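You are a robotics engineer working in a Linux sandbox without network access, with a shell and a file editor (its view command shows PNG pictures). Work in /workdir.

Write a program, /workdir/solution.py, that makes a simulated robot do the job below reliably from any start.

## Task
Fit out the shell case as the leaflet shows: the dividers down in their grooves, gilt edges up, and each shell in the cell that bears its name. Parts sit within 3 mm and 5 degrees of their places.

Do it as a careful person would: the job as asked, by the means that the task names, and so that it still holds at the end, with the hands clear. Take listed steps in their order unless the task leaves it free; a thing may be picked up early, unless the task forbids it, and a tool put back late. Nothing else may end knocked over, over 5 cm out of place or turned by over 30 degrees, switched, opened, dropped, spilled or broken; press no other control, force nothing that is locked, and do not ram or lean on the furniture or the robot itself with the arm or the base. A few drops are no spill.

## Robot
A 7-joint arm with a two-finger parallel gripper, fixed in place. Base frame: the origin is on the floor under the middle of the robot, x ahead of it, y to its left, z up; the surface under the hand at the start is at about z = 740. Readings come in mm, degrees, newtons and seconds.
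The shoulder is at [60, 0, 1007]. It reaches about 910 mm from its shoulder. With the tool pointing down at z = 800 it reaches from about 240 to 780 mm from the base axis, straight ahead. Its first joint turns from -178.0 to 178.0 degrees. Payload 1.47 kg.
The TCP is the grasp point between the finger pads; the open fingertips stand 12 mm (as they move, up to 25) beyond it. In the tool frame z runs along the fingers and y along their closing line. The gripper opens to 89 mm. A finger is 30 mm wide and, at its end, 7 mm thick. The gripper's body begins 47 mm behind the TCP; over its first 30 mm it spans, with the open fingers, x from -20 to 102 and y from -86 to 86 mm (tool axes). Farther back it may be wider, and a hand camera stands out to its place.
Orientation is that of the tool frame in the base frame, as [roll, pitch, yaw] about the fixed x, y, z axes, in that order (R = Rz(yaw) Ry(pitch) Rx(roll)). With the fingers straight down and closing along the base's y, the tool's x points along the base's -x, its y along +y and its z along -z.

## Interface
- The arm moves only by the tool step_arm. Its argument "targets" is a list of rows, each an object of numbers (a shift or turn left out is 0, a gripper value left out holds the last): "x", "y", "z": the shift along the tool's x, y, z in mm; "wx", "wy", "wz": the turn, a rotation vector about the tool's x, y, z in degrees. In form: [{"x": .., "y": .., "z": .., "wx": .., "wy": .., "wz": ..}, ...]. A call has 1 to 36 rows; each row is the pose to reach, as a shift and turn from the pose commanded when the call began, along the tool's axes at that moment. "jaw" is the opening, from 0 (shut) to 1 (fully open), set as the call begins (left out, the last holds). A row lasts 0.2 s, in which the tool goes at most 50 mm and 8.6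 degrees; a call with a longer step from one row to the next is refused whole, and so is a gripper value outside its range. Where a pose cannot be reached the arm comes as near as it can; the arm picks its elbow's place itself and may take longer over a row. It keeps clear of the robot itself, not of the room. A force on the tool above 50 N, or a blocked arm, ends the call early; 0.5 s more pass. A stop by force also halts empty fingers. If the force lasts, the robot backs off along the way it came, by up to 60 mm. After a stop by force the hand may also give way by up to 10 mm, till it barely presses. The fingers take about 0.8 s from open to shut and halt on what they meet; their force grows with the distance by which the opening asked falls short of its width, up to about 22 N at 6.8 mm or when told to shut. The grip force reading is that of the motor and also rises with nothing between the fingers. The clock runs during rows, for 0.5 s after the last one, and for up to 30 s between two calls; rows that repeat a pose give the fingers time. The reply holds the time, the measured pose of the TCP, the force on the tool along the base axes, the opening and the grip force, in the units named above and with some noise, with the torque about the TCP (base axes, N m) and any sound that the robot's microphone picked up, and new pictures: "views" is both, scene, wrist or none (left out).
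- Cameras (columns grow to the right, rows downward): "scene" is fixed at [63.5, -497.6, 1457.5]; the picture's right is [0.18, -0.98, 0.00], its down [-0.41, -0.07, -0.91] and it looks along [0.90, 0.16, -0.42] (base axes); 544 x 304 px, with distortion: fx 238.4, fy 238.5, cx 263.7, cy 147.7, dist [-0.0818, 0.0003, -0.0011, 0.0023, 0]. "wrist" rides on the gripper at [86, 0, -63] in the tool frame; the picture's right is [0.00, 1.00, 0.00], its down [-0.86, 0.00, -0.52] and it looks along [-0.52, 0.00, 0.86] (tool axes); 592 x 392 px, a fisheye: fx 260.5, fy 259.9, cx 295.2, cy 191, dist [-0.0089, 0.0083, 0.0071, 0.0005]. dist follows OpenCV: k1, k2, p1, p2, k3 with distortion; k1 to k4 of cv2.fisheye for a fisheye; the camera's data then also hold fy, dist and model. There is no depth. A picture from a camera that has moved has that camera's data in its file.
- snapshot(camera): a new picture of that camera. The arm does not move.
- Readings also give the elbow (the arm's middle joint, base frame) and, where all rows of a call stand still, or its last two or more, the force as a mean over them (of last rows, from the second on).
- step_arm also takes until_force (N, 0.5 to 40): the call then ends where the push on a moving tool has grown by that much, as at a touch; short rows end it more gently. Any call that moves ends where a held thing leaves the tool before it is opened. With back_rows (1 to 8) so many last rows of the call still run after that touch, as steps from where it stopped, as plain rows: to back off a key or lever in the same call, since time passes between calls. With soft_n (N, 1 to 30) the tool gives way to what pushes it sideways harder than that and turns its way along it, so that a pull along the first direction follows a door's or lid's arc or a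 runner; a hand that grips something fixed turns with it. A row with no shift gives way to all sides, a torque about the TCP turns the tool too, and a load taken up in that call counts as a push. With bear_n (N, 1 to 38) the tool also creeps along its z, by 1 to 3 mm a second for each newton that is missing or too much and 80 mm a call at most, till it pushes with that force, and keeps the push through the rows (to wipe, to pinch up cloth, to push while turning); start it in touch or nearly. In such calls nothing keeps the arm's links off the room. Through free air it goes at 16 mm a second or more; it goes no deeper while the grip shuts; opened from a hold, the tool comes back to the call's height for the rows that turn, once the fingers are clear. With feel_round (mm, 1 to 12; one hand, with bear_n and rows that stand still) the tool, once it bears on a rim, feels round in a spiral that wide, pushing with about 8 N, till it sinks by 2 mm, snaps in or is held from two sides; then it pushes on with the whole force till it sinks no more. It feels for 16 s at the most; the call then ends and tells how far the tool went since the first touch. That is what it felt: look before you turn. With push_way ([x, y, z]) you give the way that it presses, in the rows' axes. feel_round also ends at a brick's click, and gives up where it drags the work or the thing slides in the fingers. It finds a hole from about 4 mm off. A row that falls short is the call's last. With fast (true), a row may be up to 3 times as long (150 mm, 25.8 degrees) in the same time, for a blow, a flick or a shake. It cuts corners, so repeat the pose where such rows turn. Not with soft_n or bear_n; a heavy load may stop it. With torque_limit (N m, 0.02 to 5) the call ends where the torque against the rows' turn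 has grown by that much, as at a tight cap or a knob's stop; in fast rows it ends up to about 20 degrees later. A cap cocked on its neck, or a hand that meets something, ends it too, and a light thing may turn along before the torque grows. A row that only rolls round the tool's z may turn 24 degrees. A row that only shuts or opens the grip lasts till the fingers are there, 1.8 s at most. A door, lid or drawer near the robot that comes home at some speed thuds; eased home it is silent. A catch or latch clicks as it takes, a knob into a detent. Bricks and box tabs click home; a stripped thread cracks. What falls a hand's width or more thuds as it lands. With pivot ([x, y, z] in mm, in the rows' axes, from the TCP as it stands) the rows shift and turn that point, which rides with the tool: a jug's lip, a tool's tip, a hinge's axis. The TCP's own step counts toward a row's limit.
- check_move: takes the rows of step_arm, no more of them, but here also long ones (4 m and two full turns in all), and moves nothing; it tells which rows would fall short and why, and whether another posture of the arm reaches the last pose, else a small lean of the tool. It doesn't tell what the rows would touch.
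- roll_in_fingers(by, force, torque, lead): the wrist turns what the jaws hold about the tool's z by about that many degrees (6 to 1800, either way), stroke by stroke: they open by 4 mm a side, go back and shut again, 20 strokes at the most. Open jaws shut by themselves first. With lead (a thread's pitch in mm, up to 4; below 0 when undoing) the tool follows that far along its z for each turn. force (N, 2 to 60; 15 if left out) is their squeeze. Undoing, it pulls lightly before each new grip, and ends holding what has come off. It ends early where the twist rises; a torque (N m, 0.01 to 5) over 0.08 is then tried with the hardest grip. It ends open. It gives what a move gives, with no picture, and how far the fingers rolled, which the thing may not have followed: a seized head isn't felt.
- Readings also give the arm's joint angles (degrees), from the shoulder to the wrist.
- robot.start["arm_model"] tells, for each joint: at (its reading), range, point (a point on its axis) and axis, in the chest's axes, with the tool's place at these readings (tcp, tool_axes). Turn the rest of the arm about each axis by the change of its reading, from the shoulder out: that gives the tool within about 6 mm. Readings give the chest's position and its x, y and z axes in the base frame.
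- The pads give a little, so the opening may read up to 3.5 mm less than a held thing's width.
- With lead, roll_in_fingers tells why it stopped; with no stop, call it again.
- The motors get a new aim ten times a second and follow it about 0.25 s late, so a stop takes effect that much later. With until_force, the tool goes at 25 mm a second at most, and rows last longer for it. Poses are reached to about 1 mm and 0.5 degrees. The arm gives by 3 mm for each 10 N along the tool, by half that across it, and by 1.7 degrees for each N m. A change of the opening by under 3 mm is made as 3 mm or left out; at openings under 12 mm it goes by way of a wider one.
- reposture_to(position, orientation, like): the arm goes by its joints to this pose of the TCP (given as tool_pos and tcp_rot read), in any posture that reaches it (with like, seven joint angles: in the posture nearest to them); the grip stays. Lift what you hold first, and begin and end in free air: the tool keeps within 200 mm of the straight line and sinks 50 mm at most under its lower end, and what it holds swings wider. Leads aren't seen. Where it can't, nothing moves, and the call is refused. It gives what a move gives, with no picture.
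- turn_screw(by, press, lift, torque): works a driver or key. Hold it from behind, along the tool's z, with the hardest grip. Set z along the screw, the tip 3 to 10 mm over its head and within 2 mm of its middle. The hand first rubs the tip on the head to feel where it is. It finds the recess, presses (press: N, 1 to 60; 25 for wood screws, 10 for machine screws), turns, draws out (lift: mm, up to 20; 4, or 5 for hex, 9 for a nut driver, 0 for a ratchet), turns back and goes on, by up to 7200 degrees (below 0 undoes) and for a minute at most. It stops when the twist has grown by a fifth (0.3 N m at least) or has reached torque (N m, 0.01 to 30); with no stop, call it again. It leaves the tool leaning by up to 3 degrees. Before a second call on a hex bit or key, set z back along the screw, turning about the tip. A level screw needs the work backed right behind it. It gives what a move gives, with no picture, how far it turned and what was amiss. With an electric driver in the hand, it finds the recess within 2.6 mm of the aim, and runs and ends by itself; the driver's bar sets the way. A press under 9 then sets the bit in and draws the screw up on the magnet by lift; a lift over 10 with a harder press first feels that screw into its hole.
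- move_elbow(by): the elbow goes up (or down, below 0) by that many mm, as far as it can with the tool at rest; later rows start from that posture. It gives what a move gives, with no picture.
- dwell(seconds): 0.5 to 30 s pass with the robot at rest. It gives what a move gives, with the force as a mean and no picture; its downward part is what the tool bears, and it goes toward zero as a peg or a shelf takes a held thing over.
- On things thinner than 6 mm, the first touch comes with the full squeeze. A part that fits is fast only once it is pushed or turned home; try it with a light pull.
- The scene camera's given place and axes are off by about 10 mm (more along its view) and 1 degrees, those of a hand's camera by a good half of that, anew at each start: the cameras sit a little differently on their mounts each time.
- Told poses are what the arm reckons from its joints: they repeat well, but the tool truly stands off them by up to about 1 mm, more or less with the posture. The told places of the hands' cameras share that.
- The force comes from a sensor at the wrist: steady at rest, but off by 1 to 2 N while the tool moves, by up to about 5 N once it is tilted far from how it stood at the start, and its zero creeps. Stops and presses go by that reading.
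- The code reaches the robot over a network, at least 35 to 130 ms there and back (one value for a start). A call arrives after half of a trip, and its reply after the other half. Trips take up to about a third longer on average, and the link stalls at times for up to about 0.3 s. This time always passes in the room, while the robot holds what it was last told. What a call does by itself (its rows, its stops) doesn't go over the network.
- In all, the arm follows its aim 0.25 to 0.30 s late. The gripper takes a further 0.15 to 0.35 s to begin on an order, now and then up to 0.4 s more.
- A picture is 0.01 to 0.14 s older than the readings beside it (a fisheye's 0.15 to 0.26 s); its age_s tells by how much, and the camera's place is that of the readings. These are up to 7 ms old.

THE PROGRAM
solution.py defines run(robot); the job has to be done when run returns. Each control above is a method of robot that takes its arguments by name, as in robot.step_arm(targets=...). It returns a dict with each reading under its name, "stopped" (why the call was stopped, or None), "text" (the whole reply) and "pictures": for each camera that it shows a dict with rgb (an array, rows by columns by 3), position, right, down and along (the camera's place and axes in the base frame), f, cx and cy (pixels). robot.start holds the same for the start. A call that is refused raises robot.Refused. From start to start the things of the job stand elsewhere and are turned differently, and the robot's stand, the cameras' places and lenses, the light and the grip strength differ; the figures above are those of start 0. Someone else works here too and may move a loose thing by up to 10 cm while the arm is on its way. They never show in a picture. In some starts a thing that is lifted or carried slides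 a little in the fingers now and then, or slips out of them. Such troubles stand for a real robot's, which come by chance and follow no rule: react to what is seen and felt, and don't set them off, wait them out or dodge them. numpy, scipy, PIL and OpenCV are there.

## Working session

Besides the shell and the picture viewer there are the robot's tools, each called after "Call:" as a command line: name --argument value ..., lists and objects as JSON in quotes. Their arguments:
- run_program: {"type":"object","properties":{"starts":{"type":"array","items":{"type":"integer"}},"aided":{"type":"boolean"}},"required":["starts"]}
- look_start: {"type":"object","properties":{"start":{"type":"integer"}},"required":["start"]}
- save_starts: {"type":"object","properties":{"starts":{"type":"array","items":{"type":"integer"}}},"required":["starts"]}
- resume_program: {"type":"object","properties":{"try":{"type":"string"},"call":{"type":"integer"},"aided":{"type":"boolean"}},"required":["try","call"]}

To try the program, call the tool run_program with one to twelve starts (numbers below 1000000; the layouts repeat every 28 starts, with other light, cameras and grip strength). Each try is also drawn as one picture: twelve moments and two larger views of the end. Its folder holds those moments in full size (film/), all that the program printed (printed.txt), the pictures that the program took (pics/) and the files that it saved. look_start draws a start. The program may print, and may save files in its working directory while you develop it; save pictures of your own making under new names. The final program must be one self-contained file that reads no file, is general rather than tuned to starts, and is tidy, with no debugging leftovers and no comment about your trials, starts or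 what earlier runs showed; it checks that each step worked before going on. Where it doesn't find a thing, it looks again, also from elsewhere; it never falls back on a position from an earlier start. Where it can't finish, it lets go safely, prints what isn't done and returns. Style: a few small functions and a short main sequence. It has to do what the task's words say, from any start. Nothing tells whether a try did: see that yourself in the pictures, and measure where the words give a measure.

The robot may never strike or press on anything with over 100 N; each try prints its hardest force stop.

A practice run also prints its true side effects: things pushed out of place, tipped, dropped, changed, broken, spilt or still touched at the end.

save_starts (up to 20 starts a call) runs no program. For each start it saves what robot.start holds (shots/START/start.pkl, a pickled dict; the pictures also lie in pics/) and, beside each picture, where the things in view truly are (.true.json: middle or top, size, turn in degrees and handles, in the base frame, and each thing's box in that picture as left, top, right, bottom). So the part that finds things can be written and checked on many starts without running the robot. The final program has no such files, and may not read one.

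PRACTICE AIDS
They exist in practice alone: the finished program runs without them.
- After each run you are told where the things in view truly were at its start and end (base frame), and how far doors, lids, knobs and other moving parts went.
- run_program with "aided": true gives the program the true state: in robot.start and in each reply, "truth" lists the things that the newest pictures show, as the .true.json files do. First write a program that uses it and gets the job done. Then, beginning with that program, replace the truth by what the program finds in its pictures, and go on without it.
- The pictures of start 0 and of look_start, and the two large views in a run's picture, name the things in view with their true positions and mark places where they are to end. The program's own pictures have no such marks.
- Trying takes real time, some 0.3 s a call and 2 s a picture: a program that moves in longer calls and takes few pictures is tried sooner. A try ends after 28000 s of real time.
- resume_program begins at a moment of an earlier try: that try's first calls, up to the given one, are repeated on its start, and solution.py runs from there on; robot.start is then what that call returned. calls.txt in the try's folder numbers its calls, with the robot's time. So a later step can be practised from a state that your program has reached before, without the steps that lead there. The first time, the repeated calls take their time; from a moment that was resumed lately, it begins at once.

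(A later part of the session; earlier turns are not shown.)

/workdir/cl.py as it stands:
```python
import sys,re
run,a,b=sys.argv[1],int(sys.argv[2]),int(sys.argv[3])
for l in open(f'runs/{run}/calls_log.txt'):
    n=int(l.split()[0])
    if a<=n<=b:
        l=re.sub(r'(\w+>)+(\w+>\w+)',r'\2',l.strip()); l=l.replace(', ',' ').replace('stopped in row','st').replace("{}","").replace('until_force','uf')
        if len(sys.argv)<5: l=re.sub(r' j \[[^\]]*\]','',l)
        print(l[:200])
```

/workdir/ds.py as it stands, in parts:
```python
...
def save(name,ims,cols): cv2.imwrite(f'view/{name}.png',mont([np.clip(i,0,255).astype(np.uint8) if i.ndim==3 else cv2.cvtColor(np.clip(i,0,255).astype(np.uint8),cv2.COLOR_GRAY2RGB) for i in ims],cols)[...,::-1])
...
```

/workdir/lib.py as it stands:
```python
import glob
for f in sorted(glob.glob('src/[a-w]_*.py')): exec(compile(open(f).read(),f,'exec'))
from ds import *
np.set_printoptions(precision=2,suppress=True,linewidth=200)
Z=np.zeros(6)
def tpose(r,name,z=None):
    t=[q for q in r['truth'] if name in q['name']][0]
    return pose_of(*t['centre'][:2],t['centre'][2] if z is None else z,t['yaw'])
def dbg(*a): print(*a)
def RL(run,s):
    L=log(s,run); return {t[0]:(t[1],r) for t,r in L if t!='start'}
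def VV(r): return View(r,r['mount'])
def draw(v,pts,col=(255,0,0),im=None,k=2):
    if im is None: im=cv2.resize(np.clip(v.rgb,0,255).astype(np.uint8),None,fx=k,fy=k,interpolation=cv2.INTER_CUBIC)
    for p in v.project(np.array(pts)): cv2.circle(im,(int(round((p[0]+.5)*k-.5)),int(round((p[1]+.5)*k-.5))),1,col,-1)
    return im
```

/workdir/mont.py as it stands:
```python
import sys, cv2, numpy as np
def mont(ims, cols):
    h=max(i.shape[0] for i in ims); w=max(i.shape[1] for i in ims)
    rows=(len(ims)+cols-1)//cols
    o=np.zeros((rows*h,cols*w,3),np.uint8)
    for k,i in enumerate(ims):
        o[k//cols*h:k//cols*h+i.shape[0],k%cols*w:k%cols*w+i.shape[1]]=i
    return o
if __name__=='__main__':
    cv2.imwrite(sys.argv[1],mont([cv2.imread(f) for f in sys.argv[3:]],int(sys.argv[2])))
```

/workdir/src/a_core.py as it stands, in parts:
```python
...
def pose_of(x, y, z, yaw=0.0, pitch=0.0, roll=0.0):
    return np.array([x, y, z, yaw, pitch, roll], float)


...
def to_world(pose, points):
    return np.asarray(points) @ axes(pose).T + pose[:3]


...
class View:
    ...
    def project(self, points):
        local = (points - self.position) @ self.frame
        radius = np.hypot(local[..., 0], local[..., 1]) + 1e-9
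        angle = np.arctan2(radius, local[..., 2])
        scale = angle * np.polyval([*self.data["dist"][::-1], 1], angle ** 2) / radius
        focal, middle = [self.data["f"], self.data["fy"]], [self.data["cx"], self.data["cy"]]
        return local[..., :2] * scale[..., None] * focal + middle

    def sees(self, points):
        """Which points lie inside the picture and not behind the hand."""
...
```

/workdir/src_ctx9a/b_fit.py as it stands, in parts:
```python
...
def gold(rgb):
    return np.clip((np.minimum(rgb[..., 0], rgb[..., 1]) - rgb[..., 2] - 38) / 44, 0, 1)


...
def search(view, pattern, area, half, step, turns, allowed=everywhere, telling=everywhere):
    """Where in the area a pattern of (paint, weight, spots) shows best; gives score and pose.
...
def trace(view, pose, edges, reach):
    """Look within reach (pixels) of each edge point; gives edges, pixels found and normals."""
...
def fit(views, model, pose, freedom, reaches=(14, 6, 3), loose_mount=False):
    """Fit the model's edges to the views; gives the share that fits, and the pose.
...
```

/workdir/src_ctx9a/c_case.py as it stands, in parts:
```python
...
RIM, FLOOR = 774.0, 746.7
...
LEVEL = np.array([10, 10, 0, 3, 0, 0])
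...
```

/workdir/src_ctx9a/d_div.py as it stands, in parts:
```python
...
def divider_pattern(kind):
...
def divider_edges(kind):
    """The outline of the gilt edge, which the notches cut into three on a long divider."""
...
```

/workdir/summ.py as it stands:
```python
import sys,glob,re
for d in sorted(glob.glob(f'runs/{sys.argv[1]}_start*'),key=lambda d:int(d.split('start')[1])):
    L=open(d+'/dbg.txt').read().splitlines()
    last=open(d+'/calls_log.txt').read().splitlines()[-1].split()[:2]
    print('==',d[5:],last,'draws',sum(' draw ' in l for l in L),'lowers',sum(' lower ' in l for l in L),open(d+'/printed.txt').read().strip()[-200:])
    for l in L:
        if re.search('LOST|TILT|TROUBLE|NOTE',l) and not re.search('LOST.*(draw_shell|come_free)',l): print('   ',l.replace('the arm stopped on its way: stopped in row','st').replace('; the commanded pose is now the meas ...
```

```bash
cd /workdir && python summ.py 039 | cut -c1-170 | head -70; for s in 317 320 321; do echo "--- $s"; head -60 runs/039_start$s/dbg.txt | cut -c1-150; done
```

```text
== 039_start305 ['645', '1056.2'] draws 1 lowers 5 The case is fitted out.
== 039_start307 ['573', '893.3'] draws 3 lowers 5 The case is fitted out.
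== 039_start312 ['2714', '5078.6'] draws 23 lowers 4 Not done: the whelk is not in its place (the whelk does not stay in its place)
    727 LOST 1324.9 fish_out>lift_out>withdraw [668.  304.  811.3 -11.6  -0.2  -0.2] gap 0.0
    802 LOST 1469.9 fish_out>lift_out>withdraw [670.4 303.2 807.1  -1.6  -0.1   0. ] gap 4.0
    822 TROUBLE the whelk does not stay in its place
    878 LOST 1613.7 fish_out>lift_out>withdraw [672.3 301.8 812.9  -1.5  -0.3   0.1] gap 3.6
    951 LOST 1754.1 fish_out>lift_out>open_to [673.6 301.6 795.2  -1.4   0.5  -0. ] gap 6.0
    1028 LOST 1906.2 fish_out>lift_out>withdraw [670.7 302.8 812.    8.3  -0.2  -0.1] gap 4.0
    1103 LOST 2052.1 fish_out>lift_out>withdraw [678.5 303.  810.1  -1.5   0.2  -0.2] gap 4.0
    1177 LOST 2195.3 fish_out>lift_out>open_to [673.7 304.1 795.4  -1.5   0.5   0.4] gap 0.0
    1252 LOST 2341.2 fish_out>lift_out>open_to [673.3 303.5 795.3   8.6   0.3  -0. ] gap 4.0
    1328 LOST 2487.2 fish_out>lift_out>withdraw [677.4 302.4 813.5  -1.9  -0.    0.1] gap 4.0
    1385 TROUBLE the whelk does not stay in its place
    1702 LOST 3128.4 fish_out>lift_out>withdraw [670.7 303.5 808.2  -1.8   0.3  -0.1] gap 4.0
    1776 LOST 3274.2 fish_out>lift_out>open_to [672.2 304.  795.4   8.3   0.6  -0.1] gap 4.0
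    2004 LOST 3717.0 fish_out>lift_out>withdraw [669.2 303.2 813.    8.3  -0.    0. ] gap 0.0
    2079 LOST 3862.2 fish_out>lift_out>withdraw [668.4 303.4 812.3   8.2  -0.   -0.1] gap 0.0
    2136 TROUBLE the whelk does not stay in its place
    2193 LOST 4088.5 fish_out>lift_out>open_to [677.1 304.  795.9  -1.7   0.4   0.3] gap 0.0
    2269 LOST 4237.2 fish_out>lift_out>withdraw [670.2 304.  810.5  -1.6  -0.1   0.1] gap 3.6
    2343 LOST 4383.4 fish_out>lift_out>open_to [671.7 303.9 795.5   8.2   0.5   0.1] gap 4.0
    2419 LOST 4534.3 fish_out>lift_out>withdraw [670.7 305.  808.   -1.5   0.1   0.1] gap 3.6
    2484 LOST 4659.7 fish_out>lift_out>open_to [678.9 304.  795.4  -1.6   0.3   0.3] gap 4.0
    2551 LOST 4786.6 fish_out>lift_out>withdraw [671.2 300.2 812.6   8.4  -0.2  -0.2] gap 0.0
    2626 LOST 4929.2 fish_out>lift_out>open_to [678.2 304.7 795.7  -1.8   0.4   0. ] gap 3.2
    2685 TROUBLE the whelk does not stay in its place
== 039_start313 ['707', '1120.7'] draws 4 lowers 4 The case is fitted out.
== 039_start314 ['601', '972.9'] draws 3 lowers 5 The case is fitted out.
== 039_start315 ['692', '1040.8'] draws 2 lowers 8 The case is fitted out.
== 039_start316 ['708', '1016.3'] draws 5 lowers 4 The case is fitted out.
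== 039_start317 ['158', '248.3'] draws 0 lowers 2 Not done: the case is not fitted out (the short divider is no longer where it was)
    130 TROUBLE the short divider is no longer where it was
    143 TROUBLE the short divider is no longer where it was
    156 TROUBLE the short divider is no longer where it was
== 039_start318 ['625', '956.7'] draws 4 lowers 11 The case is fitted out.
== 039_start319 ['613', '905.5'] draws 4 lowers 8 The case is fitted out.
== 039_start320 ['551', '853.1'] draws 0 lowers 63 Not done: the case is not fitted out (the short divider is not down in its groove)
    144 TROUBLE the divider does not go into its groove
    331 TROUBLE the divider does not go into its groove
    395 TROUBLE the divider does not go into its groove
    549 TROUBLE the short divider is not down in its groove
== 039_start321 ['283', '453.6'] draws 0 lowers 4 .py", line 489, in box
    return pose_of(*pose[:2], TABLE + height / 2, pose[3]), np.array([half_x, half_y, height / 2])
                    ~~~~^^^^
TypeError: 'NoneType' object is not subscriptable
--- 317
61 held [ 0.6 -0.1  0.   0.  -0.  -0. ] 6.0
65   lower () -0.9 [0.1, -0.3, 0.0] [0.1, 0.02, 0.03]
79 pressed -0.3
102 held [-0.4 -0.1  0.  -0.1 -0.  -0. ] 6.0
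106   lower () -1.1 [-0.1, 0.0, 1.6] [-0.17, 0.09, 0.04]
118 pressed -0.1
130 TROUBLE the short divider is no longer where it was
143 TROUBLE the short divider is no longer where it was
156 TROUBLE the short divider is no longer where it was
--- 320
66 held [-0.5 -0.2 -0.  -0.2 -0.   0. ] 5.9
70   lower () 0.3 [1.9, 0.5, 0.7] [-0.08, 0.25, 0.13]
84 pressed -2.1
98 held [ 0.5  0.4 -0.   0.  -0.  -0. ] 5.9
101   push 13.4
102   lower () 13.3 [0.9, 0.6, 1.4] [-0.16, 0.19, 0.12]
104   push 13.3
105   lower [0.  0.6 0.  0. ] 13.3 [1.4, 0.9, 0.4] [-0.16, 0.16, 0.1]
107   push 15.0
108   lower [-0.  -0.6 -0.  -0. ] 13.9 [0.5, 0.3, 0.9] [-0.08, 0.2, 0.12]
110   push 13.5
111   lower [0.7 0.  0.  0. ] 13.5 [1.2, 0.4, 1.5] [-0.04, 0.15, 0.14]
113   push 13.5
114   lower [-0.7 -0.  -0.  -0. ] 13.5 [1.3, 0.9, 1.2] [-0.07, 0.19, 0.13]
116   push 13.5
117   lower [0.  0.4 0.  0.3] 13.5 [1.4, 0.6, 0.9] [-0.15, 0.24, 0.04]
119   push 16.0
120   lower [-0.  -0.4 -0.  -0.3] 13.5 [0.7, 0.7, 1.2] [-0.13, 0.23, 0.16]
122   push 13.3
123   lower [ 0.   0.4  0.  -0.3] 13.3 [1.7, 0.4, 0.4] [-0.07, 0.21, 0.14]
125   push 13.4
126   lower [-0.  -0.4 -0.   0.3] 13.4 [0.8, 0.4, 0.8] [-0.11, 0.24, 0.12]
128   push 13.4
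129   lower [0.  1.3 0.  0. ] 13.4 [1.3, 0.3, 1.1] [-0.14, 0.2, 0.11]
131   push 13.9
132   lower [-0.  -1.3 -0.  -0. ] 13.7 [0.0, 0.9, -0.1] [-0.15, 0.26, 0.1]
134   push 15.6
135   lower [1.5 0.  0.  0. ] 13.5 [1.3, -0.2, 1.2] [-0.18, 0.19, 0.14]
137   push 13.4
138   lower [-1.5 -0.  -0.  -0. ] 13.4 [1.2, 2.9, 1.4] [-0.09, 0.2, 0.12]
140   push 15.7
141   lower [2.5 0.  0.  0. ] 13.6 [1.0, -1.9, 0.4] [-0.14, 0.2, 0.14]
143   push 13.4
144   lower [-2.5 -0.  -0.  -0. ] 13.3 [1.5, 3.6, 1.3] [-0.13, 0.19, 0.09]
144 TROUBLE the divider does not go into its groove
157 pressed -1.9
182 held [-0.5 -0.1 -0.  -0.1 -0.  -0. ] 5.9
186   lower () 0.6 [1.7, 0.4, 0.5] [-0.15, 0.2, 0.13]
198 pressed -1.8
225 held [-1.  -0.5 -0.  -0.  -0.  -0. ] 5.9
229   lower () 0.3 [0.8, 0.5, 0.7] [0.01, 0.12, -0.03]
241 pressed -1.6
268 held [-0.4 -0.3  0.  -0.1 -0.  -0. ] 5.9
272   lower () -0.3 [-0.2, 0.0, 1.3] [0.01, -0.08, -0.01]
286 pressed -2.3
300 held [ 0.  -0.4 -0.  -0.1 -0.  -0. ] 5.9
303   lower () 27.4 [0.3, 0.1, 1.0] [0.0, -0.02, 0.0]
305   lower [0.  0.6 0.  0. ] 27.1 [0.7, 0.4, 1.3] [-0.04, -0.11, 0.03]
307   lower [-0.  -0.6 -0.  -0. ] 27.2 [-0.4, 0.0, 1.7] [-0.01, -0.14, -0.02]
309   lower [0.7 0.  0.  0. ] 27.1 [0.5, 0.3, 1.0] [-0.02, -0.04, 0.01]
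311   lower [-0.7 -0.  -0.  -0. ] 27.0 [0.0, 0.1, 1.4] [-0.01, -0.07, -0.01]
313   lower [0.  0.4 0.  0.3] 27.0 [0.0, 0.0, 1.8] [-0.01, -0.08, -0.01]
315   lower [-0.  -0.4 -0.  -0.3] 27.1 [0.0, 0.3, 0.8] [-0.03, -0.06, 0.01]
317   lower [ 0.   0.4  0.  -0.3] 26.8 [0.4, -0.1, 1.1] [0.03, -0.01, -0.01]
319   lower [-0.  -0.4 -0.   0.3] 27.0 [0.5, 0.2, 0.6] [-0.01, 0.02, 0.0]
321   lower [0.  1.3 0.  0. ] 26.8 [0.6, -0.1, 0.8] [0.04, 0.02, -0.01]
323   lower [-0.  -1.3 -0.  -0. ] 26.6 [0.3, 0.3, 0.8] [-0.01, 0.0, 0.0]
325   lower [1.5 0.  0.  0. ] 26.5 [-0.1, 0.5, 1.2] [-0.06, -0.07, 0.0]
327   lower [-1.5 -0.  -0.  -0. ] 26.5 [0.5, 0.3, 0.7] [-0.02, 0.02, 0.01]
329   lower [2.5 0.  0.  0. ] 26.3 [0.6, 0.4, 1.1] [-0.03, 0.0, 0.02]
--- 321
82 held [-0.2  0.1  0.   0.  -0.   0. ] 6.1
86   lower () 0.6 [-0.1, -0.1, 0.4] [-0.02, 0.06, 0.02]
98 pressed -0.4
137 held [-0.3  0.1 -0.   0.1 -0.   0. ] 6.1
141   lower () 0.1 [0.2, -0.2, 0.3] [0.01, 0.05, 0.01]
157 pressed -0.2
198 held [-0.8  0.1  0.   0.1 -0.   0. ] 6.1
201   push 12.5
202   lower () 0.1 [-0.9, -0.6, 3.0] [0.04, -0.04, -0.07]
214 pressed -0.3
244 held [ 0.1  0.1  0.   0.1 -0.  -0. ] 6.1
248   lower () -0.5 [-0.2, -0.1, 0.3] [0.04, -0.04, -0.03]
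260 pressed -0.2
279 ROUND
283  see olive [0.5, 0.99, 0.98] [529.2  30.9 740.  236.8]
283 LIE olive upright None
```

```bash
cd /workdir && python cl.py 039_start320 66 84; cat ds.py | head -40; python - <<'E'
from lib import *
for s in (317,321,320):
    L=RL('039',s)
    print(s,[(k,v[0][-3:]) for k,v in L.items() if k<135][8:])
E
```

```text
66 110.2 aim_divider>look [548.8 108.9 825.1 79.3 24.9 -0.0] e [-0.0 0.2 0.1 0.2] F [1.6 0.1 0.3] [-0.04 0.2 0.12] g 5.9 27.4 
67 111.4 fit_divider>aim_divider [548.9 108.5 813.3 79.3 24.9 -0.0] e [-0.4 -0.5 0.3 0.0] F [1.4 0.0 0.3] [-0.03 0.17 0.11] g 5.9 27.3 
68 112.3 fit_divider>lower_divider [550.1 108.6 813.0 79.3 24.9 -0.0] e [0.8 -0.4 0.0 0.0] F [1.5 0.1 0.5] [-0.06 0.19 0.12] g 5.9 27.4 
69 116.9 fit_divider>lower_divider [549.2 108.8 793.4 79.3 24.9 -0.0] e [-0.1 -0.2 0.4 0.0] F [1.3 0.4 0.2] [-0.08 0.17 0.1] g 5.9 26.8 {'uf': 2.2}
70 120.6 fit_divider>lower_divider [549.3 108.5 780.3 79.2 24.9 0.0] e [0.0 -0.5 1.3 -0.1] F [1.9 0.5 0.7] [-0.08 0.25 0.13] g 5.9 27.3 {'uf': 2.2} st 14: the force on the tool changed by as much
71 122.0 fit_divider>open_to [549.3 108.5 780.2 79.2 24.9 0.0] e [0.0 -0.5 -0.1 -0.1] F [1.9 0.0 0.6] [-0.04 0.24 0.14] g 14.1 0.1 {'jaw': 0.15730337078651685}
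72 123.3 fit_divider>withdraw [549.0 109.0 813.6 79.2 24.9 0.0] e [-0.3 0.0 -0.4 -0.1] F [1.8 0.3 0.0] [-0.04 0.23 0.13] g 14.1 0.1 
73 125.1 fit_divider>open_to [549.4 109.0 814.0 79.2 24.9 0.0] e [0.1 0.0 0.0 -0.1] F [1.9 0.0 0.3] [-0.03 0.24 0.14] g 88.8 0.1 {'jaw': 1.0}
74 126.1 look_down>look_from [549.4 109.0 849.5 79.2 24.9 -0.1] e [0.1 0.0 -0.5 -0.1] F [1.5 0.4 0.1] [-0.07 0.19 0.12] g 88.8 0.3 
75 129.2 look_down>look_from [470.1 90.9 959.5 12.4 0.2 -0.1] e [0.1 -0.4 -0.5 -0.2] F [0.2 0.0 0.5] [-0.01 0.04 -0.01] g 88.8 0.2 
76 131.3 look_from>straighten [470.1 90.4 959.2 12.5 0.2 -0.0] e  F [0.0 -0.1 0.3] [0.02 0.01 0.0] g 88.8 0.0 {'position': [470.1 90.9 959.5] 'orientation': [179.9 -0.2 12.4] 'like': [12.5543965851140
77 132.5 look_from>travel [451.2 103.3 888.1 14.5 15.0 -0.0] e [-0.6 0.7 1.2 -0.2] F [0.1 0.1 0.6] [0.0 0.03 0.0] g 88.8 0.0 
78 133.6 look_from>look [451.4 102.4 886.8 14.7 14.9 -0.1] e [-0.2 -0.4 -0.5 0.1] F [0.4 0.1 0.1] [-0.02 0.06 0.0] g 88.8 0.0 
79 136.0 pressed_home>open_to [451.4 102.5 886.9 14.7 14.9 -0.1] e [-0.2 -0.3 -0.4 0.1] F [0.3 0.2 0.0] [-0.03 0.04 0.0] g 0.0 22.7 {'jaw': 0.0}
80 138.6 pressed_home>travel [549.3 108.4 849.1 79.1 25.0 -0.1] e [0.4 -0.3 -0.9 0.1] F [1.0 0.7 0.2] [-0.11 0.11 0.08] g 0.0 23.0 
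81 139.5 pressed_home>travel [549.3 108.5 817.8 79.0 25.1 -0.1] e [0.4 -0.2 0.2 -0.0] F [1.9 0.3 1.1] [-0.11 0.24 0.15] g 0.0 22.2 
82 140.9 pressed_home>feel_down [548.8 108.8 807.3 79.0 25.0 0.0] e [-0.1 0.1 -0.3 -0.0] F [1.5 0.4 0.4] [-0.09 0.19 0.12] g 0.0 22.7 {'uf': 8}
83 142.9 pressed_home>feel_down [549.0 108.6 800.5 79.0 25.0 -0.1] e [0.1 -0.1 2.9 -0.0] F [-0.8 0.2 6.2] [-0.09 0.29 0.13] g 0.0 21.8 {'uf': 8}
84 144.0 pressed_home>withdraw [549.0 108.6 813.8 79.0 25.0 -0.1] e [0.1 -0.1 -0.2 -0.0] F [1.5 0.6 0.6] [-0.12 0.19 0.11] g 0.0 22.6 
import pickle,glob,numpy as np,cv2
from mont import mont
STARTS=[1,2,3,4,5,7,9,13,15,17,25,27]
def log(s,run='007'): return pickle.load(open(f'runs/{run}_start{s}/log.pkl','rb'))
def pics(L,tag): return [r for t,r in L if t!='start' and tag in t[1]]
def save(name,ims,cols): cv2.imwrite(f'view/{name}.png',mont([np.clip(i,0,255).astype(np.uint8) if i.ndim==3 else cv2.cvtColor(np.clip(i,0,255).astype(np.uint8),cv2.COLOR_GRAY2RGB) for i in ims],cols)[...,::-1])
def alltruth(L):
    T={}
    for t,r in L:
        for q in r.get('truth',[]): T.setdefault(q['name'],q)
    return T
317 [(29, ['calibrate', 'look_from', 'look']), (31, ['calibrate', 'look_from', 'look']), (33, ['calibrate', 'look_from', 'look']), (36, ['calibrate', 'look_from', 'look']), (40, ['look_down', 'look_from', 'look']), (42, ['seek', 'look_from', 'look']), (46, ['look_down', 'look_from', 'look']), (50, ['grip_divider', 'look_from', 'look']), (61, ['fit_divider', 'aim_divider', 'look']), (73, ['look_down', 'look_from', 'look']), (83, ['look_down', 'look_from', 'look']), (85, ['look_down', 'look_from', 'look']), (87, ['look_down', 'look_from', 'look']), (91, ['grip_divider', 'look_from', 'look']), (102, ['fit_divider', 'aim_divider', 'look']), (112, ['look_down',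 'look_from', 'look']), (122, ['look_down', 'look_from', 'look']), (124, ['look_down', 'look_from', 'look']), (126, ['look_down', 'look_from', 'look']), (130, ['grip_divider', 'look_from', 'look'])]
321 [(29, ['calibrate', 'look_from', 'look']), (31, ['calibrate', 'look_from', 'look']), (33, ['calibrate', 'look_from', 'look']), (36, ['calibrate', 'look_from', 'look']), (40, ['look_down', 'look_from', 'look']), (44, ['seek', 'look_from', 'look']), (48, ['look_down', 'look_from', 'look']), (52, ['seek', 'look_from', 'look']), (56, ['look_down', 'look_from', 'look']), (60, ['seek', 'look_from', 'look']), (66, ['look_down', 'look_from', 'look']), (73, ['grip_divider', 'look_from', 'look']), (82, ['fit_divider', 'aim_divider', 'look']), (92, ['look_down', 'look_from', 'look']), (102, ['look_down', 'look_from', 'look']), (104, ['look_down', 'look_from', 'look']), (108, ['look_down', 'look_from', 'look']), (110, ['look_down', 'look_from', 'look']), (112, ['look_down', 'look_from', 'look']), (114, ['look_down', 'look_from', 'look']), (119, ['look_down', 'look_from', 'look']), (126, ['grip_divider', 'look_from', 'look'])]
320 [(34, ['calibrate', 'look_from', 'look']), (36, ['calibrate', 'look_from', 'look']), (38, ['calibrate', 'look_from', 'look']), (41, ['calibrate', 'look_from', 'look']), (45, ['look_down', 'look_from', 'look']), (49, ['seek', 'look_from', 'look']), (51, ['look_down', 'look_from', 'look']), (55, ['grip_divider', 'look_from', 'look']), (66, ['fit_divider', 'aim_divider', 'look']), (78, ['look_down', 'look_from', 'look']), (89, ['grip_divider', 'look_from', 'look']), (98, ['fit_divider', 'aim_divider', 'look'])]
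```

```bash
cd /workdir && cat > t.py <<'E'
from lib import *
ims=[]
for s,ks in ((317,(126,130)),(321,(48,56))):
    L=RL('039',s)
    for k in ks:
        v=VV(L[k][1]); ims.append(v.rgb); 
    for k in ks:
        v=VV(L[k][1]); ims.append(gold(v.rgb)*255)
save('a',[ims[i] for i in (0,2,1,3,4,6,5,7)],2)
E
python t.py
```

```text
(no output)
```

View /workdir/view/a.png

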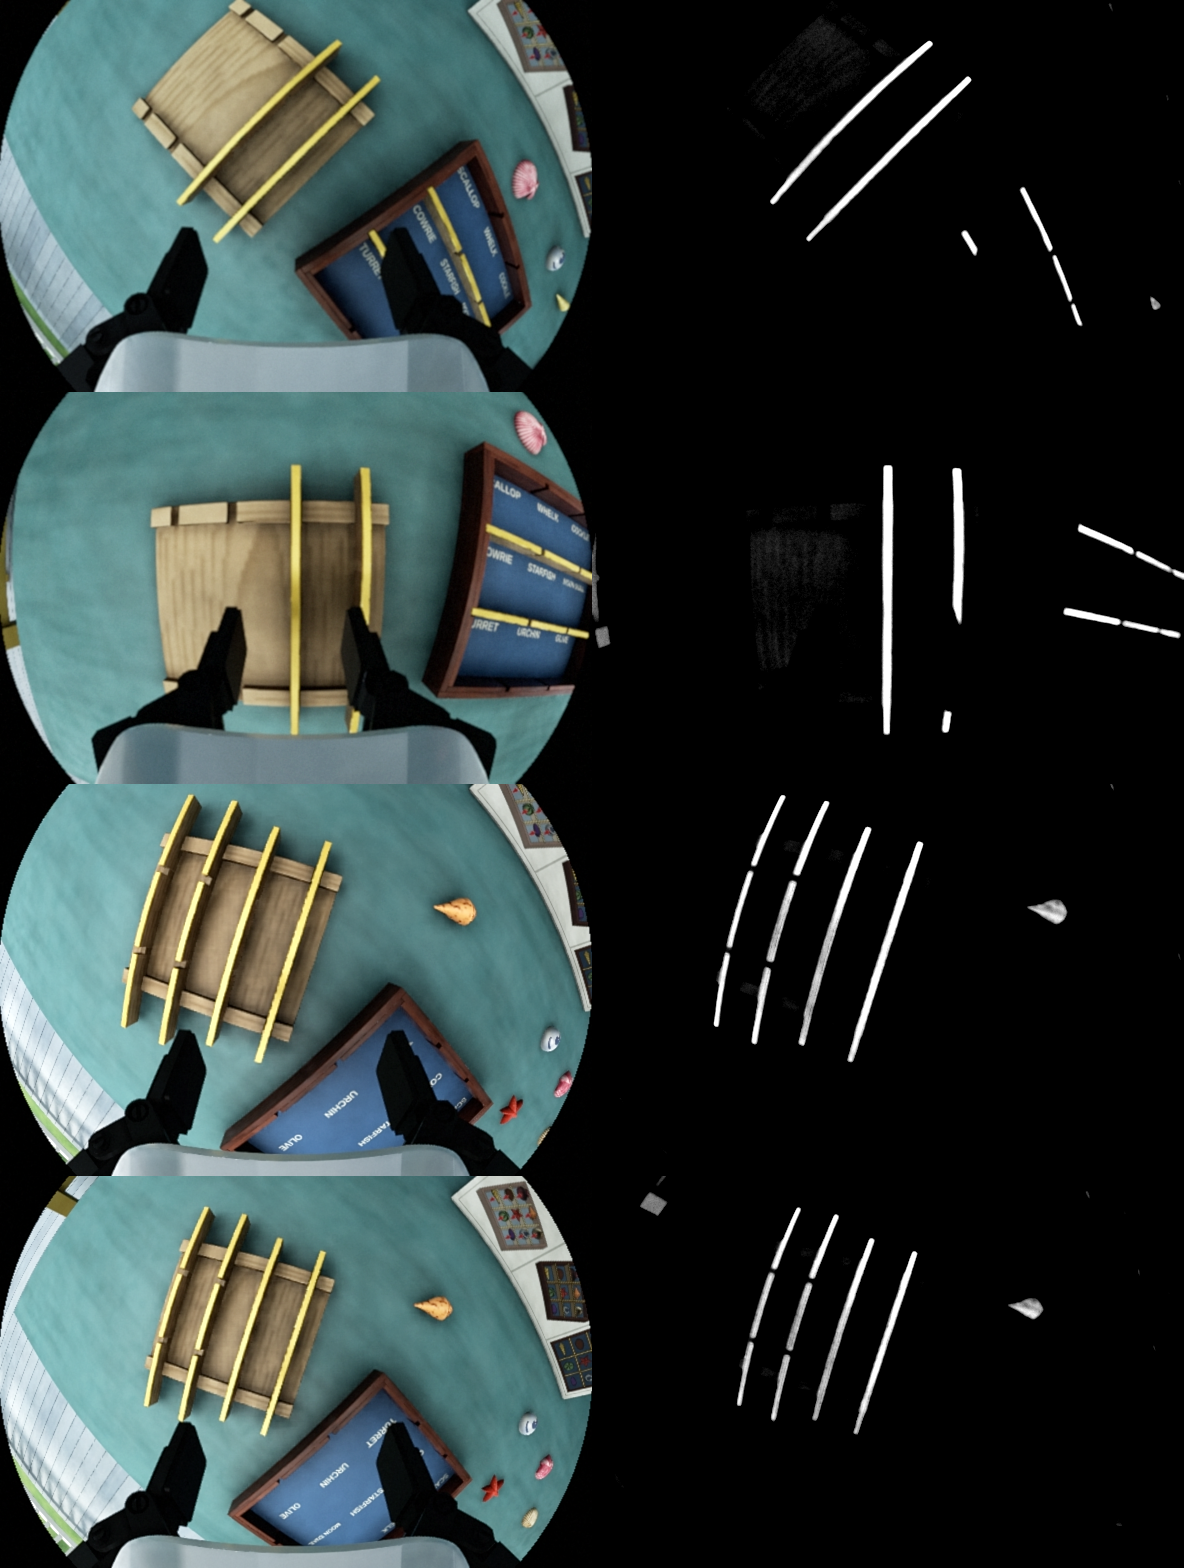

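```bash
cd /workdir && cat > t.py <<'E'
from lib import *
import pickle
def fitv(views, model, pose, freedom, reaches):
    share,p=fit(views,model,pose,freedom,reaches)
    v=views[0]; e=model(None); f,pix,n=trace(v,p,e,3)
    m=np.sum((v.project(to_world(p,f[:,0]))-pix)*n,axis=1)
    ends=np.abs(f[:,2,0])>0.5
    print('   share',round(share,2),p[:4],'ends',np.round(f[ends,0,0]),m[ends],'seen ends',np.round(e[(np.abs(e[:,2,0])>.5)&v.sees(to_world(p,e[:,0]))][:,0,0]),'sides',np.percentile(m[~ends],[10,50,90]),len(m[~ends]))
for s,k,T in ((317,130,[('short',512,563,4)]),(321,48,[('long',483,593,26),('long',504,550,26),('short',525,507,26),('short',547,464,26)]),(321,56,[('long',483,593,26),('long',504,550,26),('short',525,507,26),('short',547,464,26)])):
    L=RL('039',s); v=VV(L[k][1])
    for kind,x,y,a in T:
        near=pose_of(x,y,RIM,a)
        score, rough = search(v, divider_pattern(kind), near, (30, 12), 1.5, np.arange(-3, 3.1, 0.75))
        print(s,k,kind,round(score,2),rough[:4])
        for st in (rough,near): fitv([v],divider_edges(kind),st,LEVEL,(8,5,3))
E
python t.py
```

```text
317 130 short 0.95 [516.59 561.82 774.     3.25]
   share 0.5 [511.97 562.21 774.     3.57] ends [104. 104. 104.] [0.47 0.45 0.42] seen ends [-104. -104. -104.  104.  104.  104.] sides [0.05 0.49 0.73] 102
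   share 0.5 [511.96 562.21 774.     3.57] ends [104. 104. 104.] [0.5  0.45 0.42] seen ends [-104. -104. -104.  104.  104.  104.] sides [0.05 0.49 0.73] 102
321 48 long 0.96 [483.66 591.65 774.    26.  ]
   share 0.67 [482.97 592.04 774.    26.28] ends [-122. -122. -122.  -44.  -44.  -44.  -37.  -37.  -37.   37.   37.   37.   44.   44.   44.  122.  122.  122.] [-0.24 -0.16 -0.25  1.06  1.13  1.12  0.77  1.04  0.95  0.78  0.95  0.88  1.    1.04  1.02 -0.2  -0.18 -0.26] seen ends [-122. -122. -122.  -44.  -44.  -44.  -37.  -37.  -37.   37.   37.   37.   44.   44.   44.  122.  122.  122.] sides [0.44 0.86 1.18] 110
   share 0.67 [482.97 592.04 774.    26.28] ends [-122. -122. -122.  -44.  -44.  -44.  -37.  -37.  -37.   37.   37.   37.   44.   44.   44.  122.  122.  122.] [-0.24 -0.16 -0.26  1.07  1.14  1.12  0.77  1.04  0.95  0.79  0.95  0.88  1.    1.04  1.01 -0.19 -0.18 -0.24] seen ends [-122. -122. -122.  -44.  -44.  -44.  -37.  -37.  -37.   37.   37.   37.   44.   44.   44.  122.  122.  122.] sides [0.44 0.86 1.18] 110
321 48 long 0.66 [502.65 549.34 774.    26.  ]
   share 0.93 [504.   549.26 774.    26.28] ends [-44. -44. -44. -37. -37. -37.  37.  37.  37.  44.  44.  44. 122. 122. 122.] [ 1.02  1.18  1.2   0.99  1.09  1.08  0.82  0.94  1.    0.85  0.8   0.75  0.02  0.02 -0.03] seen ends [-44. -44. -44. -37. -37. -37.  37.  37.  37.  44.  44.  44. 122. 122. 122.] sides [0.4  1.05 1.36] 101
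   share 0.97 [503.99 549.26 774.    26.28] ends [-44. -44. -44. -37. -37. -37.  37.  37.  37.  44.  44.  44. 122. 122. 122.] [ 1.02  1.18  1.2   0.99  1.09  1.08  0.83  0.94  1.01  0.83  0.78  0.75  0.01  0.01 -0.02] seen ends [-44. -44. -44. -37. -37. -37.  37.  37.  37.  44.  44.  44. 122. 122. 122.] sides [0.39 1.05 1.36] 101
321 48 short 0.89 [525.   507.   774.    26.75]
   share 0.5 [524.5  505.95 774.    26.24] ends [-104. -104. -104.  104.  104.  104.] [-0.72 -0.64 -0.64  0.74  0.76  0.78] seen ends [-104. -104. -104.  104.  104.  104.] sides [0.51 0.96 1.26] 102
   share 0.5 [524.5  505.95 774.    26.24] ends [-104. -104. -104.  104.  104.  104.] [-0.73 -0.64 -0.65  0.74  0.75  0.77] seen ends [-104. -104. -104.  104.  104.  104.] sides [0.51 0.96 1.26] 102
321 48 short 0.98 [547. 464. 774.  26.]
   share 1.0 [546.31 463.29 774.    26.22] ends [-104. -104. -104.  104.  104.  104.] [0.12 0.21 0.2  0.18 0.21 0.28] seen ends [-104. -104. -104.  104.  104.  104.] sides [0.27 0.54 0.86] 102
   share 1.0 [546.31 463.29 774.    26.22] ends [-104. -104. -104.  104.  104.  104.] [0.12 0.21 0.2  0.18 0.21 0.28] seen ends [-104. -104. -104.  104.  104.  104.] sides [0.27 0.54 0.86] 102
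321 56 long 0.9 [483.66 591.65 774.    26.  ]
   share 0.77 [483.72 592.02 774.    26.17] ends [-122. -122. -122.  -44.  -44.  -44.  -37.  -37.  -37.   37.   37.   37.   44.   44.   44.  122.  122.  122.] [-0.24 -0.07 -0.06  1.12  1.22  1.22  0.79  1.03  1.15  0.85  1.    1.03  1.11  1.03  1.07 -0.1   0.02 -0.08] seen ends [-122. -122. -122.  -44.  -44.  -44.  -37.  -37.  -37.   37.   37.   37.   44.   44.   44.  122.  122.  122.] sides [0.6  0.93 3.07] 110
   share 0.77 [483.72 592.02 774.    26.17] ends [-122. -122. -122.  -44.  -44.  -44.  -37.  -37.  -37.   37.   37.   37.   44.   44.   44.  122.  122.  122.] [-0.24 -0.07 -0.06  1.12  1.22  1.22  0.79  1.03  1.15  0.85  1.    1.03  1.11  1.03  1.07 -0.1   0.02 -0.08] seen ends [-122. -122. -122.  -44.  -44.  -44.  -37.  -37.  -37.   37.   37.   37.   44.   44.   44.  122.  122.  122.] sides [0.6  0.93 3.07] 110
321 56 long 0.69 [507.35 549.97 774.    26.  ]
   share 1.0 [504.47 549.24 774.    26.2 ] ends [-44. -44. -44. -37. -37. -37.  37.  37.  37.  44.  44.  44. 122. 122. 122.] [1.31 1.35 1.23 1.02 1.02 0.99 0.97 1.05 1.01 1.13 1.04 0.96 0.11 0.1  0.06] seen ends [-44. -44. -44. -37. -37. -37.  37.  37.  37.  44.  44.  44. 122. 122. 122.] sides [0.44 1.01 1.42] 106
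   share 1.0 [504.47 549.24 774.    26.2 ] ends [-44. -44. -44. -37. -37. -37.  37.  37.  37.  44.  44.  44. 122. 122. 122.] [1.33 1.35 1.23 1.02 1.02 0.99 0.97 1.05 1.01 1.13 1.04 0.96 0.11 0.1  0.05] seen ends [-44. -44. -44. -37. -37. -37.  37.  37.  37.  44.  44.  44. 122. 122. 122.] sides [0.44 1.01 1.41] 106
321 56 short 0.82 [525.66 505.65 774.    26.  ]
   share 0.5 [524.98 505.91 774.    26.13] ends [-104. -104. -104.  104.  104.  104.] [-0.44 -0.35 -0.42  0.77  0.81  0.79] seen ends [-104. -104. -104.  104.  104.  104.] sides [0.52 1.   1.33] 102
   share 0.5 [524.98 505.91 774.    26.13] ends [-104. -104. -104.  104.  104.  104.] [-0.44 -0.35 -0.4   0.76  0.81  0.79] seen ends [-104. -104. -104.  104.  104.  104.] sides [0.52 1.   1.33] 102
321 56 short 0.92 [547. 464. 774.  26.]
   share 1.0 [546.59 463.25 774.    26.1 ] ends [-104. -104. -104.  104.  104.  104.] [ 0.04 -0.08 -0.1   0.29  0.27  0.25] seen ends [-104. -104. -104.  104.  104.  104.] sides [0.42 0.64 0.89] 102
   share 1.0 [546.59 463.25 774.    26.1 ] ends [-104. -104. -104.  104.  104.  104.] [ 0.04 -0.08 -0.1   0.29  0.27  0.25] seen ends [-104. -104. -104.  104.  104.  104.] sides [0.42 0.64 0.89] 102
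```

```bash
cd /workdir && python cl.py 039_start320 89 106; python cl.py 039_start320 298 306
```

```text
89 149.4 look_from>look [549.2 108.2 839.4 79.0 25.0 -0.1] e [0.0 -0.1 -0.4 -0.1] F [2.0 0.2 0.4] [-0.05 0.24 0.15] g 49.6 0.0 
90 151.3 grip_divider>open_to [549.2 108.2 839.4 79.0 25.0 -0.1] e [0.0 -0.1 -0.4 -0.1] F [2.0 0.2 0.5] [-0.06 0.25 0.15] g 28.5 0.1 {'jaw': 0.3146067415730337}
91 152.1 fit_divider>grip_divider [549.6 106.2 810.3 79.0 25.0 -0.1] e [0.2 -0.6 0.3 -0.1] F [1.0 0.4 0.4] [-0.09 0.11 0.09] g 28.5 0.1 
92 154.7 fit_divider>grip_divider [548.9 106.5 780.2 79.0 25.0 -0.1] e [-0.5 -0.3 0.2 -0.1] F [1.4 0.8 0.7] [-0.14 0.18 0.11] g 28.5 0.1 {'uf': 5}
93 156.4 close_on>open_to [548.8 106.5 780.2 79.1 25.0 -0.1] e [-0.6 -0.3 0.2 0.0] F [1.2 0.8 0.8] [-0.16 0.18 0.14] g 5.9 27.4 {'jaw': 0.0}
94 157.6 attempt>fit_divider [548.8 106.9 794.8 79.0 25.0 -0.1] e [-0.6 0.1 -0.2 -0.1] F [1.8 0.8 -0.3] [-0.15 0.13 0.1] g 5.9 0.4 
95 158.9 attempt>fit_divider [548.8 106.5 830.1 79.0 25.0 -0.1] e [-0.6 -0.3 0.1 -0.1] F [1.5 0.4 0.2] [-0.07 0.18 0.12] g 5.9 27.6 
96 159.7 aim_divider>travel [548.5 108.5 828.7 79.0 25.0 -0.1] e [-0.4 -0.2 -0.3 -0.0] F [1.5 0.7 0.3] [-0.12 0.19 0.12] g 5.9 27.5 
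97 160.6 aim_divider>travel [548.7 108.5 825.0 79.0 25.0 -0.1] e [-0.2 -0.2 0.0 -0.0] F [1.5 0.5 0.2] [-0.08 0.18 0.12] g 5.9 27.4 
98 161.6 aim_divider>look [548.8 108.4 825.0 79.0 25.0 -0.1] e [-0.0 -0.2 0.0 -0.0] F [1.5 0.5 0.2] [-0.09 0.18 0.12] g 5.9 27.0 
99 162.9 fit_divider>aim_divider [549.1 106.8 812.7 79.0 25.0 0.0] e [-0.4 -0.2 -0.3 -0.1] F [1.0 0.4 0.4] [-0.09 0.18 0.1] g 5.9 27.3 
100 163.7 fit_divider>lower_divider [549.2 107.1 812.5 79.1 24.9 0.0] e [-0.3 0.1 -0.5 0.0] F [1.3 0.5 0.3] [-0.1 0.17 0.1] g 5.9 27.7 
101 168.8 fit_divider>lower_divider [549.4 107.3 793.4 79.1 24.8 0.0] e [-0.1 0.3 0.4 0.0] F [1.3 0.9 0.4] [-0.19 0.17 0.13] g 5.9 27.2 {'uf': 2.2} st 20: the force on the tool changed by as much
102 170.4 fit_divider>lower_divider [549.3 107.3 793.3 79.0 24.9 0.0] e [-0.2 0.3 14.3 -0.1] F [0.9 0.6 1.4] [-0.16 0.19 0.12] g 5.9 27.3 {'uf': 7} st 5: the force on the tool changed by as much a
103 171.2 fit_divider>lower_divider [548.9 107.3 795.3 79.1 24.9 0.0] e [-0.0 0.2 -0.5 0.0] F [1.5 0.6 0.5] [-0.13 0.18 0.11] g 5.9 27.7 
104 172.9 fit_divider>lower_divider [549.1 107.3 793.3 79.1 24.9 0.0] e [0.2 0.2 14.3 0.0] F [1.2 0.7 1.0] [-0.11 0.15 0.09] g 5.9 27.2 {'uf': 2.2} st 5: the force on the tool changed by as much a
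105 174.5 fit_divider>lower_divider [549.1 107.3 793.3 79.1 24.9 0.0] e [0.2 0.2 14.3 0.0] F [1.4 0.9 0.4] [-0.16 0.16 0.1] g 5.9 27.9 {'uf': 7} st 5: the force on the tool changed by as much a
106 175.3 fit_divider>lower_divider [549.6 107.4 795.0 79.0 24.9 0.2] e [-0.5 0.5 -0.8 -0.1] F [-0.2 1.3 -0.6] [-0.07 0.27 0.09] g 5.9 27.5 
298 476.9 aim_divider>travel [528.1 158.7 828.8 169.1 24.9 0.2] e [-0.4 0.1 -0.2 0.0] F [0.1 -0.1 0.6] [0.03 -0.04 -0.02] g 5.9 27.8 
299 477.7 aim_divider>travel [528.5 158.6 824.9 169.1 24.9 0.2] e [-0.0 -0.0 -0.1 0.0] F [0.3 0.0 0.5] [0.02 0.0 -0.01] g 5.9 27.4 
300 478.8 aim_divider>look [528.5 158.6 825.0 169.1 24.9 0.2] e [-0.0 -0.0 0.1 0.0] F [0.3 0.1 0.5] [0.01 -0.01 0.0] g 5.9 27.4 
301 480.0 fit_divider>aim_divider [529.6 158.0 812.9 169.1 24.9 0.2] e [-0.1 0.0 -0.1 0.0] F [0.4 0.4 0.9] [-0.04 -0.03 0.02] g 5.9 27.0 
302 480.8 fit_divider>lower_divider [529.4 158.0 813.0 169.1 24.9 0.2] e [-0.3 0.0 0.0 0.0] F [0.4 0.4 0.9] [-0.03 -0.04 0.01] g 5.9 27.4 
303 482.9 fit_divider>lower_divider [529.6 157.8 807.4 169.1 24.9 0.2] e [-0.1 -0.2 14.4 0.0] F [0.3 0.1 1.0] [0.0 -0.02 0.0] g 5.9 27.6 {'uf': 2.2} st 7: the force on the tool changed by as much a
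304 483.9 fit_divider>lower_divider [529.6 157.8 810.7 169.3 25.1 -0.3] e [0.0 0.4 0.8 0.2] F [0.4 0.1 0.5] [0.01 0.01 0.0] g 5.9 26.9 
305 485.8 fit_divider>lower_divider [529.6 157.7 807.1 169.3 24.7 -0.1] e [0.0 0.3 17.2 0.2] F [0.7 0.4 1.3] [-0.04 -0.11 0.03] g 5.9 26.9 {'uf': 2.2} st 6: the force on the tool changed by as much a
306 486.6 fit_divider>lower_divider [529.4 158.7 809.2 169.2 25.0 -0.1] e [-0.4 0.1 -0.4 0.1] F [0.3 0.1 0.6] [0.02 -0.02 -0.01] g 5.9 27.4 
```

```bash
cd /workdir && python cl.py 039_start320 292 297; python cl.py 039_start320 328 336; tail -42 runs/039_start320/dbg.txt | grep -v "lower \[" | cut -c1-120;  python - <<'E'
import glob,re
# rows where something is in the fingers with a slack grip
for d in sorted(glob.glob('runs/03[69]_start*')):
    prev=None
    for l in open(d+'/calls_log.txt'):
        m=re.search(r' g ([\d.]+) ([\d.]+) ',l)
        if not m: continue
        g,f=float(m[1]),float(m[2])
        if prev and prev[1]>8 and prev[0]>3 and abs(g-prev[0])<3 and f<8 and 'jaw' not in l: print(d[5:],l.split()[:3],prev,g,f)
        prev=(g,f)
E
```

```text
292 468.4 grip_divider>open_to [519.9 160.5 840.1 169.1 24.9 0.2] e [-0.6 0.1 0.2 0.0] F [0.6 0.0 0.7] [0.03 0.04 0.0] g 28.1 0.1 {'jaw': 0.3146067415730337}
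293 469.2 fit_divider>grip_divider [522.5 160.1 810.6 169.2 24.9 0.2] e [0.1 0.4 0.6 -0.0] F [0.8 -0.3 1.2] [0.07 0.01 -0.03] g 28.1 0.0 
294 471.9 fit_divider>grip_divider [521.7 159.9 779.7 169.1 24.9 0.2] e [-0.7 0.2 -0.3 -0.1] F [0.0 0.3 0.7] [-0.01 -0.06 0.01] g 28.1 0.1 {'uf': 5}
295 473.5 close_on>open_to [521.7 160.0 779.8 169.1 25.0 0.2] e [-0.7 0.3 -0.2 -0.1] F [0.0 0.1 0.8] [0.01 -0.05 0.0] g 5.9 27.0 {'jaw': 0.0}
296 474.8 attempt>fit_divider [522.3 160.0 794.4 169.1 24.9 0.2] e [-0.1 0.3 -0.6 -0.1] F [0.0 0.1 0.3] [0.02 -0.04 -0.01] g 5.9 27.7 
297 476.0 attempt>fit_divider [522.1 159.6 829.9 169.1 24.9 0.2] e [-0.3 -0.1 -0.1 -0.1] F [0.3 -0.1 0.2] [0.03 0.01 -0.01] g 5.9 26.9 
328 512.8 fit_divider>lower_divider [526.4 158.9 808.6 169.4 25.0 0.0] e [-0.8 0.4 -0.4 0.3] F [0.4 0.3 0.5] [-0.02 0.01 0.01] g 5.9 27.2 
329 514.4 fit_divider>lower_divider [526.8 159.0 806.3 169.4 24.9 0.0] e [-0.4 0.5 16.7 0.3] F [0.6 0.4 1.1] [-0.03 0.0 0.02] g 5.9 26.8 {'uf': 2.2} st 5: the force on the tool changed by as much a
330 515.2 fit_divider>lower_divider [531.8 157.5 808.6 169.4 25.0 0.0] e [-0.3 -0.0 -0.2 0.3] F [0.1 0.1 0.4] [0.01 -0.02 -0.01] g 5.9 27.3 
331 516.7 fit_divider>lower_divider [531.6 157.6 806.1 169.4 24.9 0.0] e [-0.5 0.1 17.2 0.3] F [0.1 0.2 1.1] [-0.01 -0.05 -0.01] g 5.9 27.4 {'uf': 2.2} st 4: the force on the tool changed by as much a
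332 517.7 let_go>travel [531.5 157.9 849.9 169.4 25.0 0.0] e [-0.6 0.4 -0.1 0.3] F [0.5 0.5 0.3] [-0.03 0.03 0.02] g 5.9 27.0 
333 518.6 let_go>travel [521.9 159.7 849.8 169.4 25.0 0.0] e [-0.5 0.0 -0.2 0.2] F [0.7 0.1 0.6] [0.01 0.04 0.0] g 5.9 28.0 
334 519.4 let_go>travel [522.3 160.1 830.7 169.4 24.9 0.0] e [-0.1 0.4 0.7 0.2] F [0.2 0.1 0.1] [0.01 0.01 0.0] g 5.9 26.7 
335 523.2 let_go>feel_down [521.8 159.9 784.7 169.4 25.0 0.0] e [-0.6 0.2 -0.3 0.2] F [0.6 0.2 0.5] [0.02 0.04 -0.02] g 5.9 27.9 {'uf': 3.0}
336 524.9 let_go>feel_down [522.3 159.6 780.5 169.4 25.1 0.0] e [-0.1 -0.1 2.5 0.2] F [0.4 0.2 1.2] [0.01 0.06 -0.01] g 5.9 27.2 {'uf': 3.0} st 5: the force on the tool changed by as much a
331 TROUBLE the divider does not go into its groove
350 pressed -2.3
364 held [-0.  -0.3  0.  -0.1 -0.  -0. ] 5.9
367   lower () 27.5 [0.1, 0.6, 1.4] [-0.07, -0.08, 0.02]
395 TROUBLE the divider does not go into its groove
413 pressed -2.2
427 held [-1.3 -0.4 -0.  -0.  -0.  -0. ] 5.9
430   lower () 27.8 [0.6, 0.2, 1.1] [0.0, 0.02, 0.0]
453 pressed -2.3
467 held [-0.4 -0.4 -0.  -0.1  0.  -0. ] 5.9
470   lower () 26.4 [1.0, -0.1, 0.3] [0.04, 0.05, 0.0]
493 pressed -2.2
507 held [-0.9 -0.4  0.  -0.1 -0.   0. ] 5.9
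510   lower () 26.1 [1.3, -0.1, 0.4] [0.0, 0.0, 0.01]
529 pressed -2.3
543 held [-0.7 -0.4  0.  -0.  -0.   0. ] 5.9
547   lower () -0.4 [0.8, 0.0, 0.4] [0.02, 0.05, 0.01]
549 TROUBLE the short divider is not down in its groove
039_start320 ['94', '157.6', 'attempt>fit_divider'] (5.9, 27.4) 5.9 0.4
```

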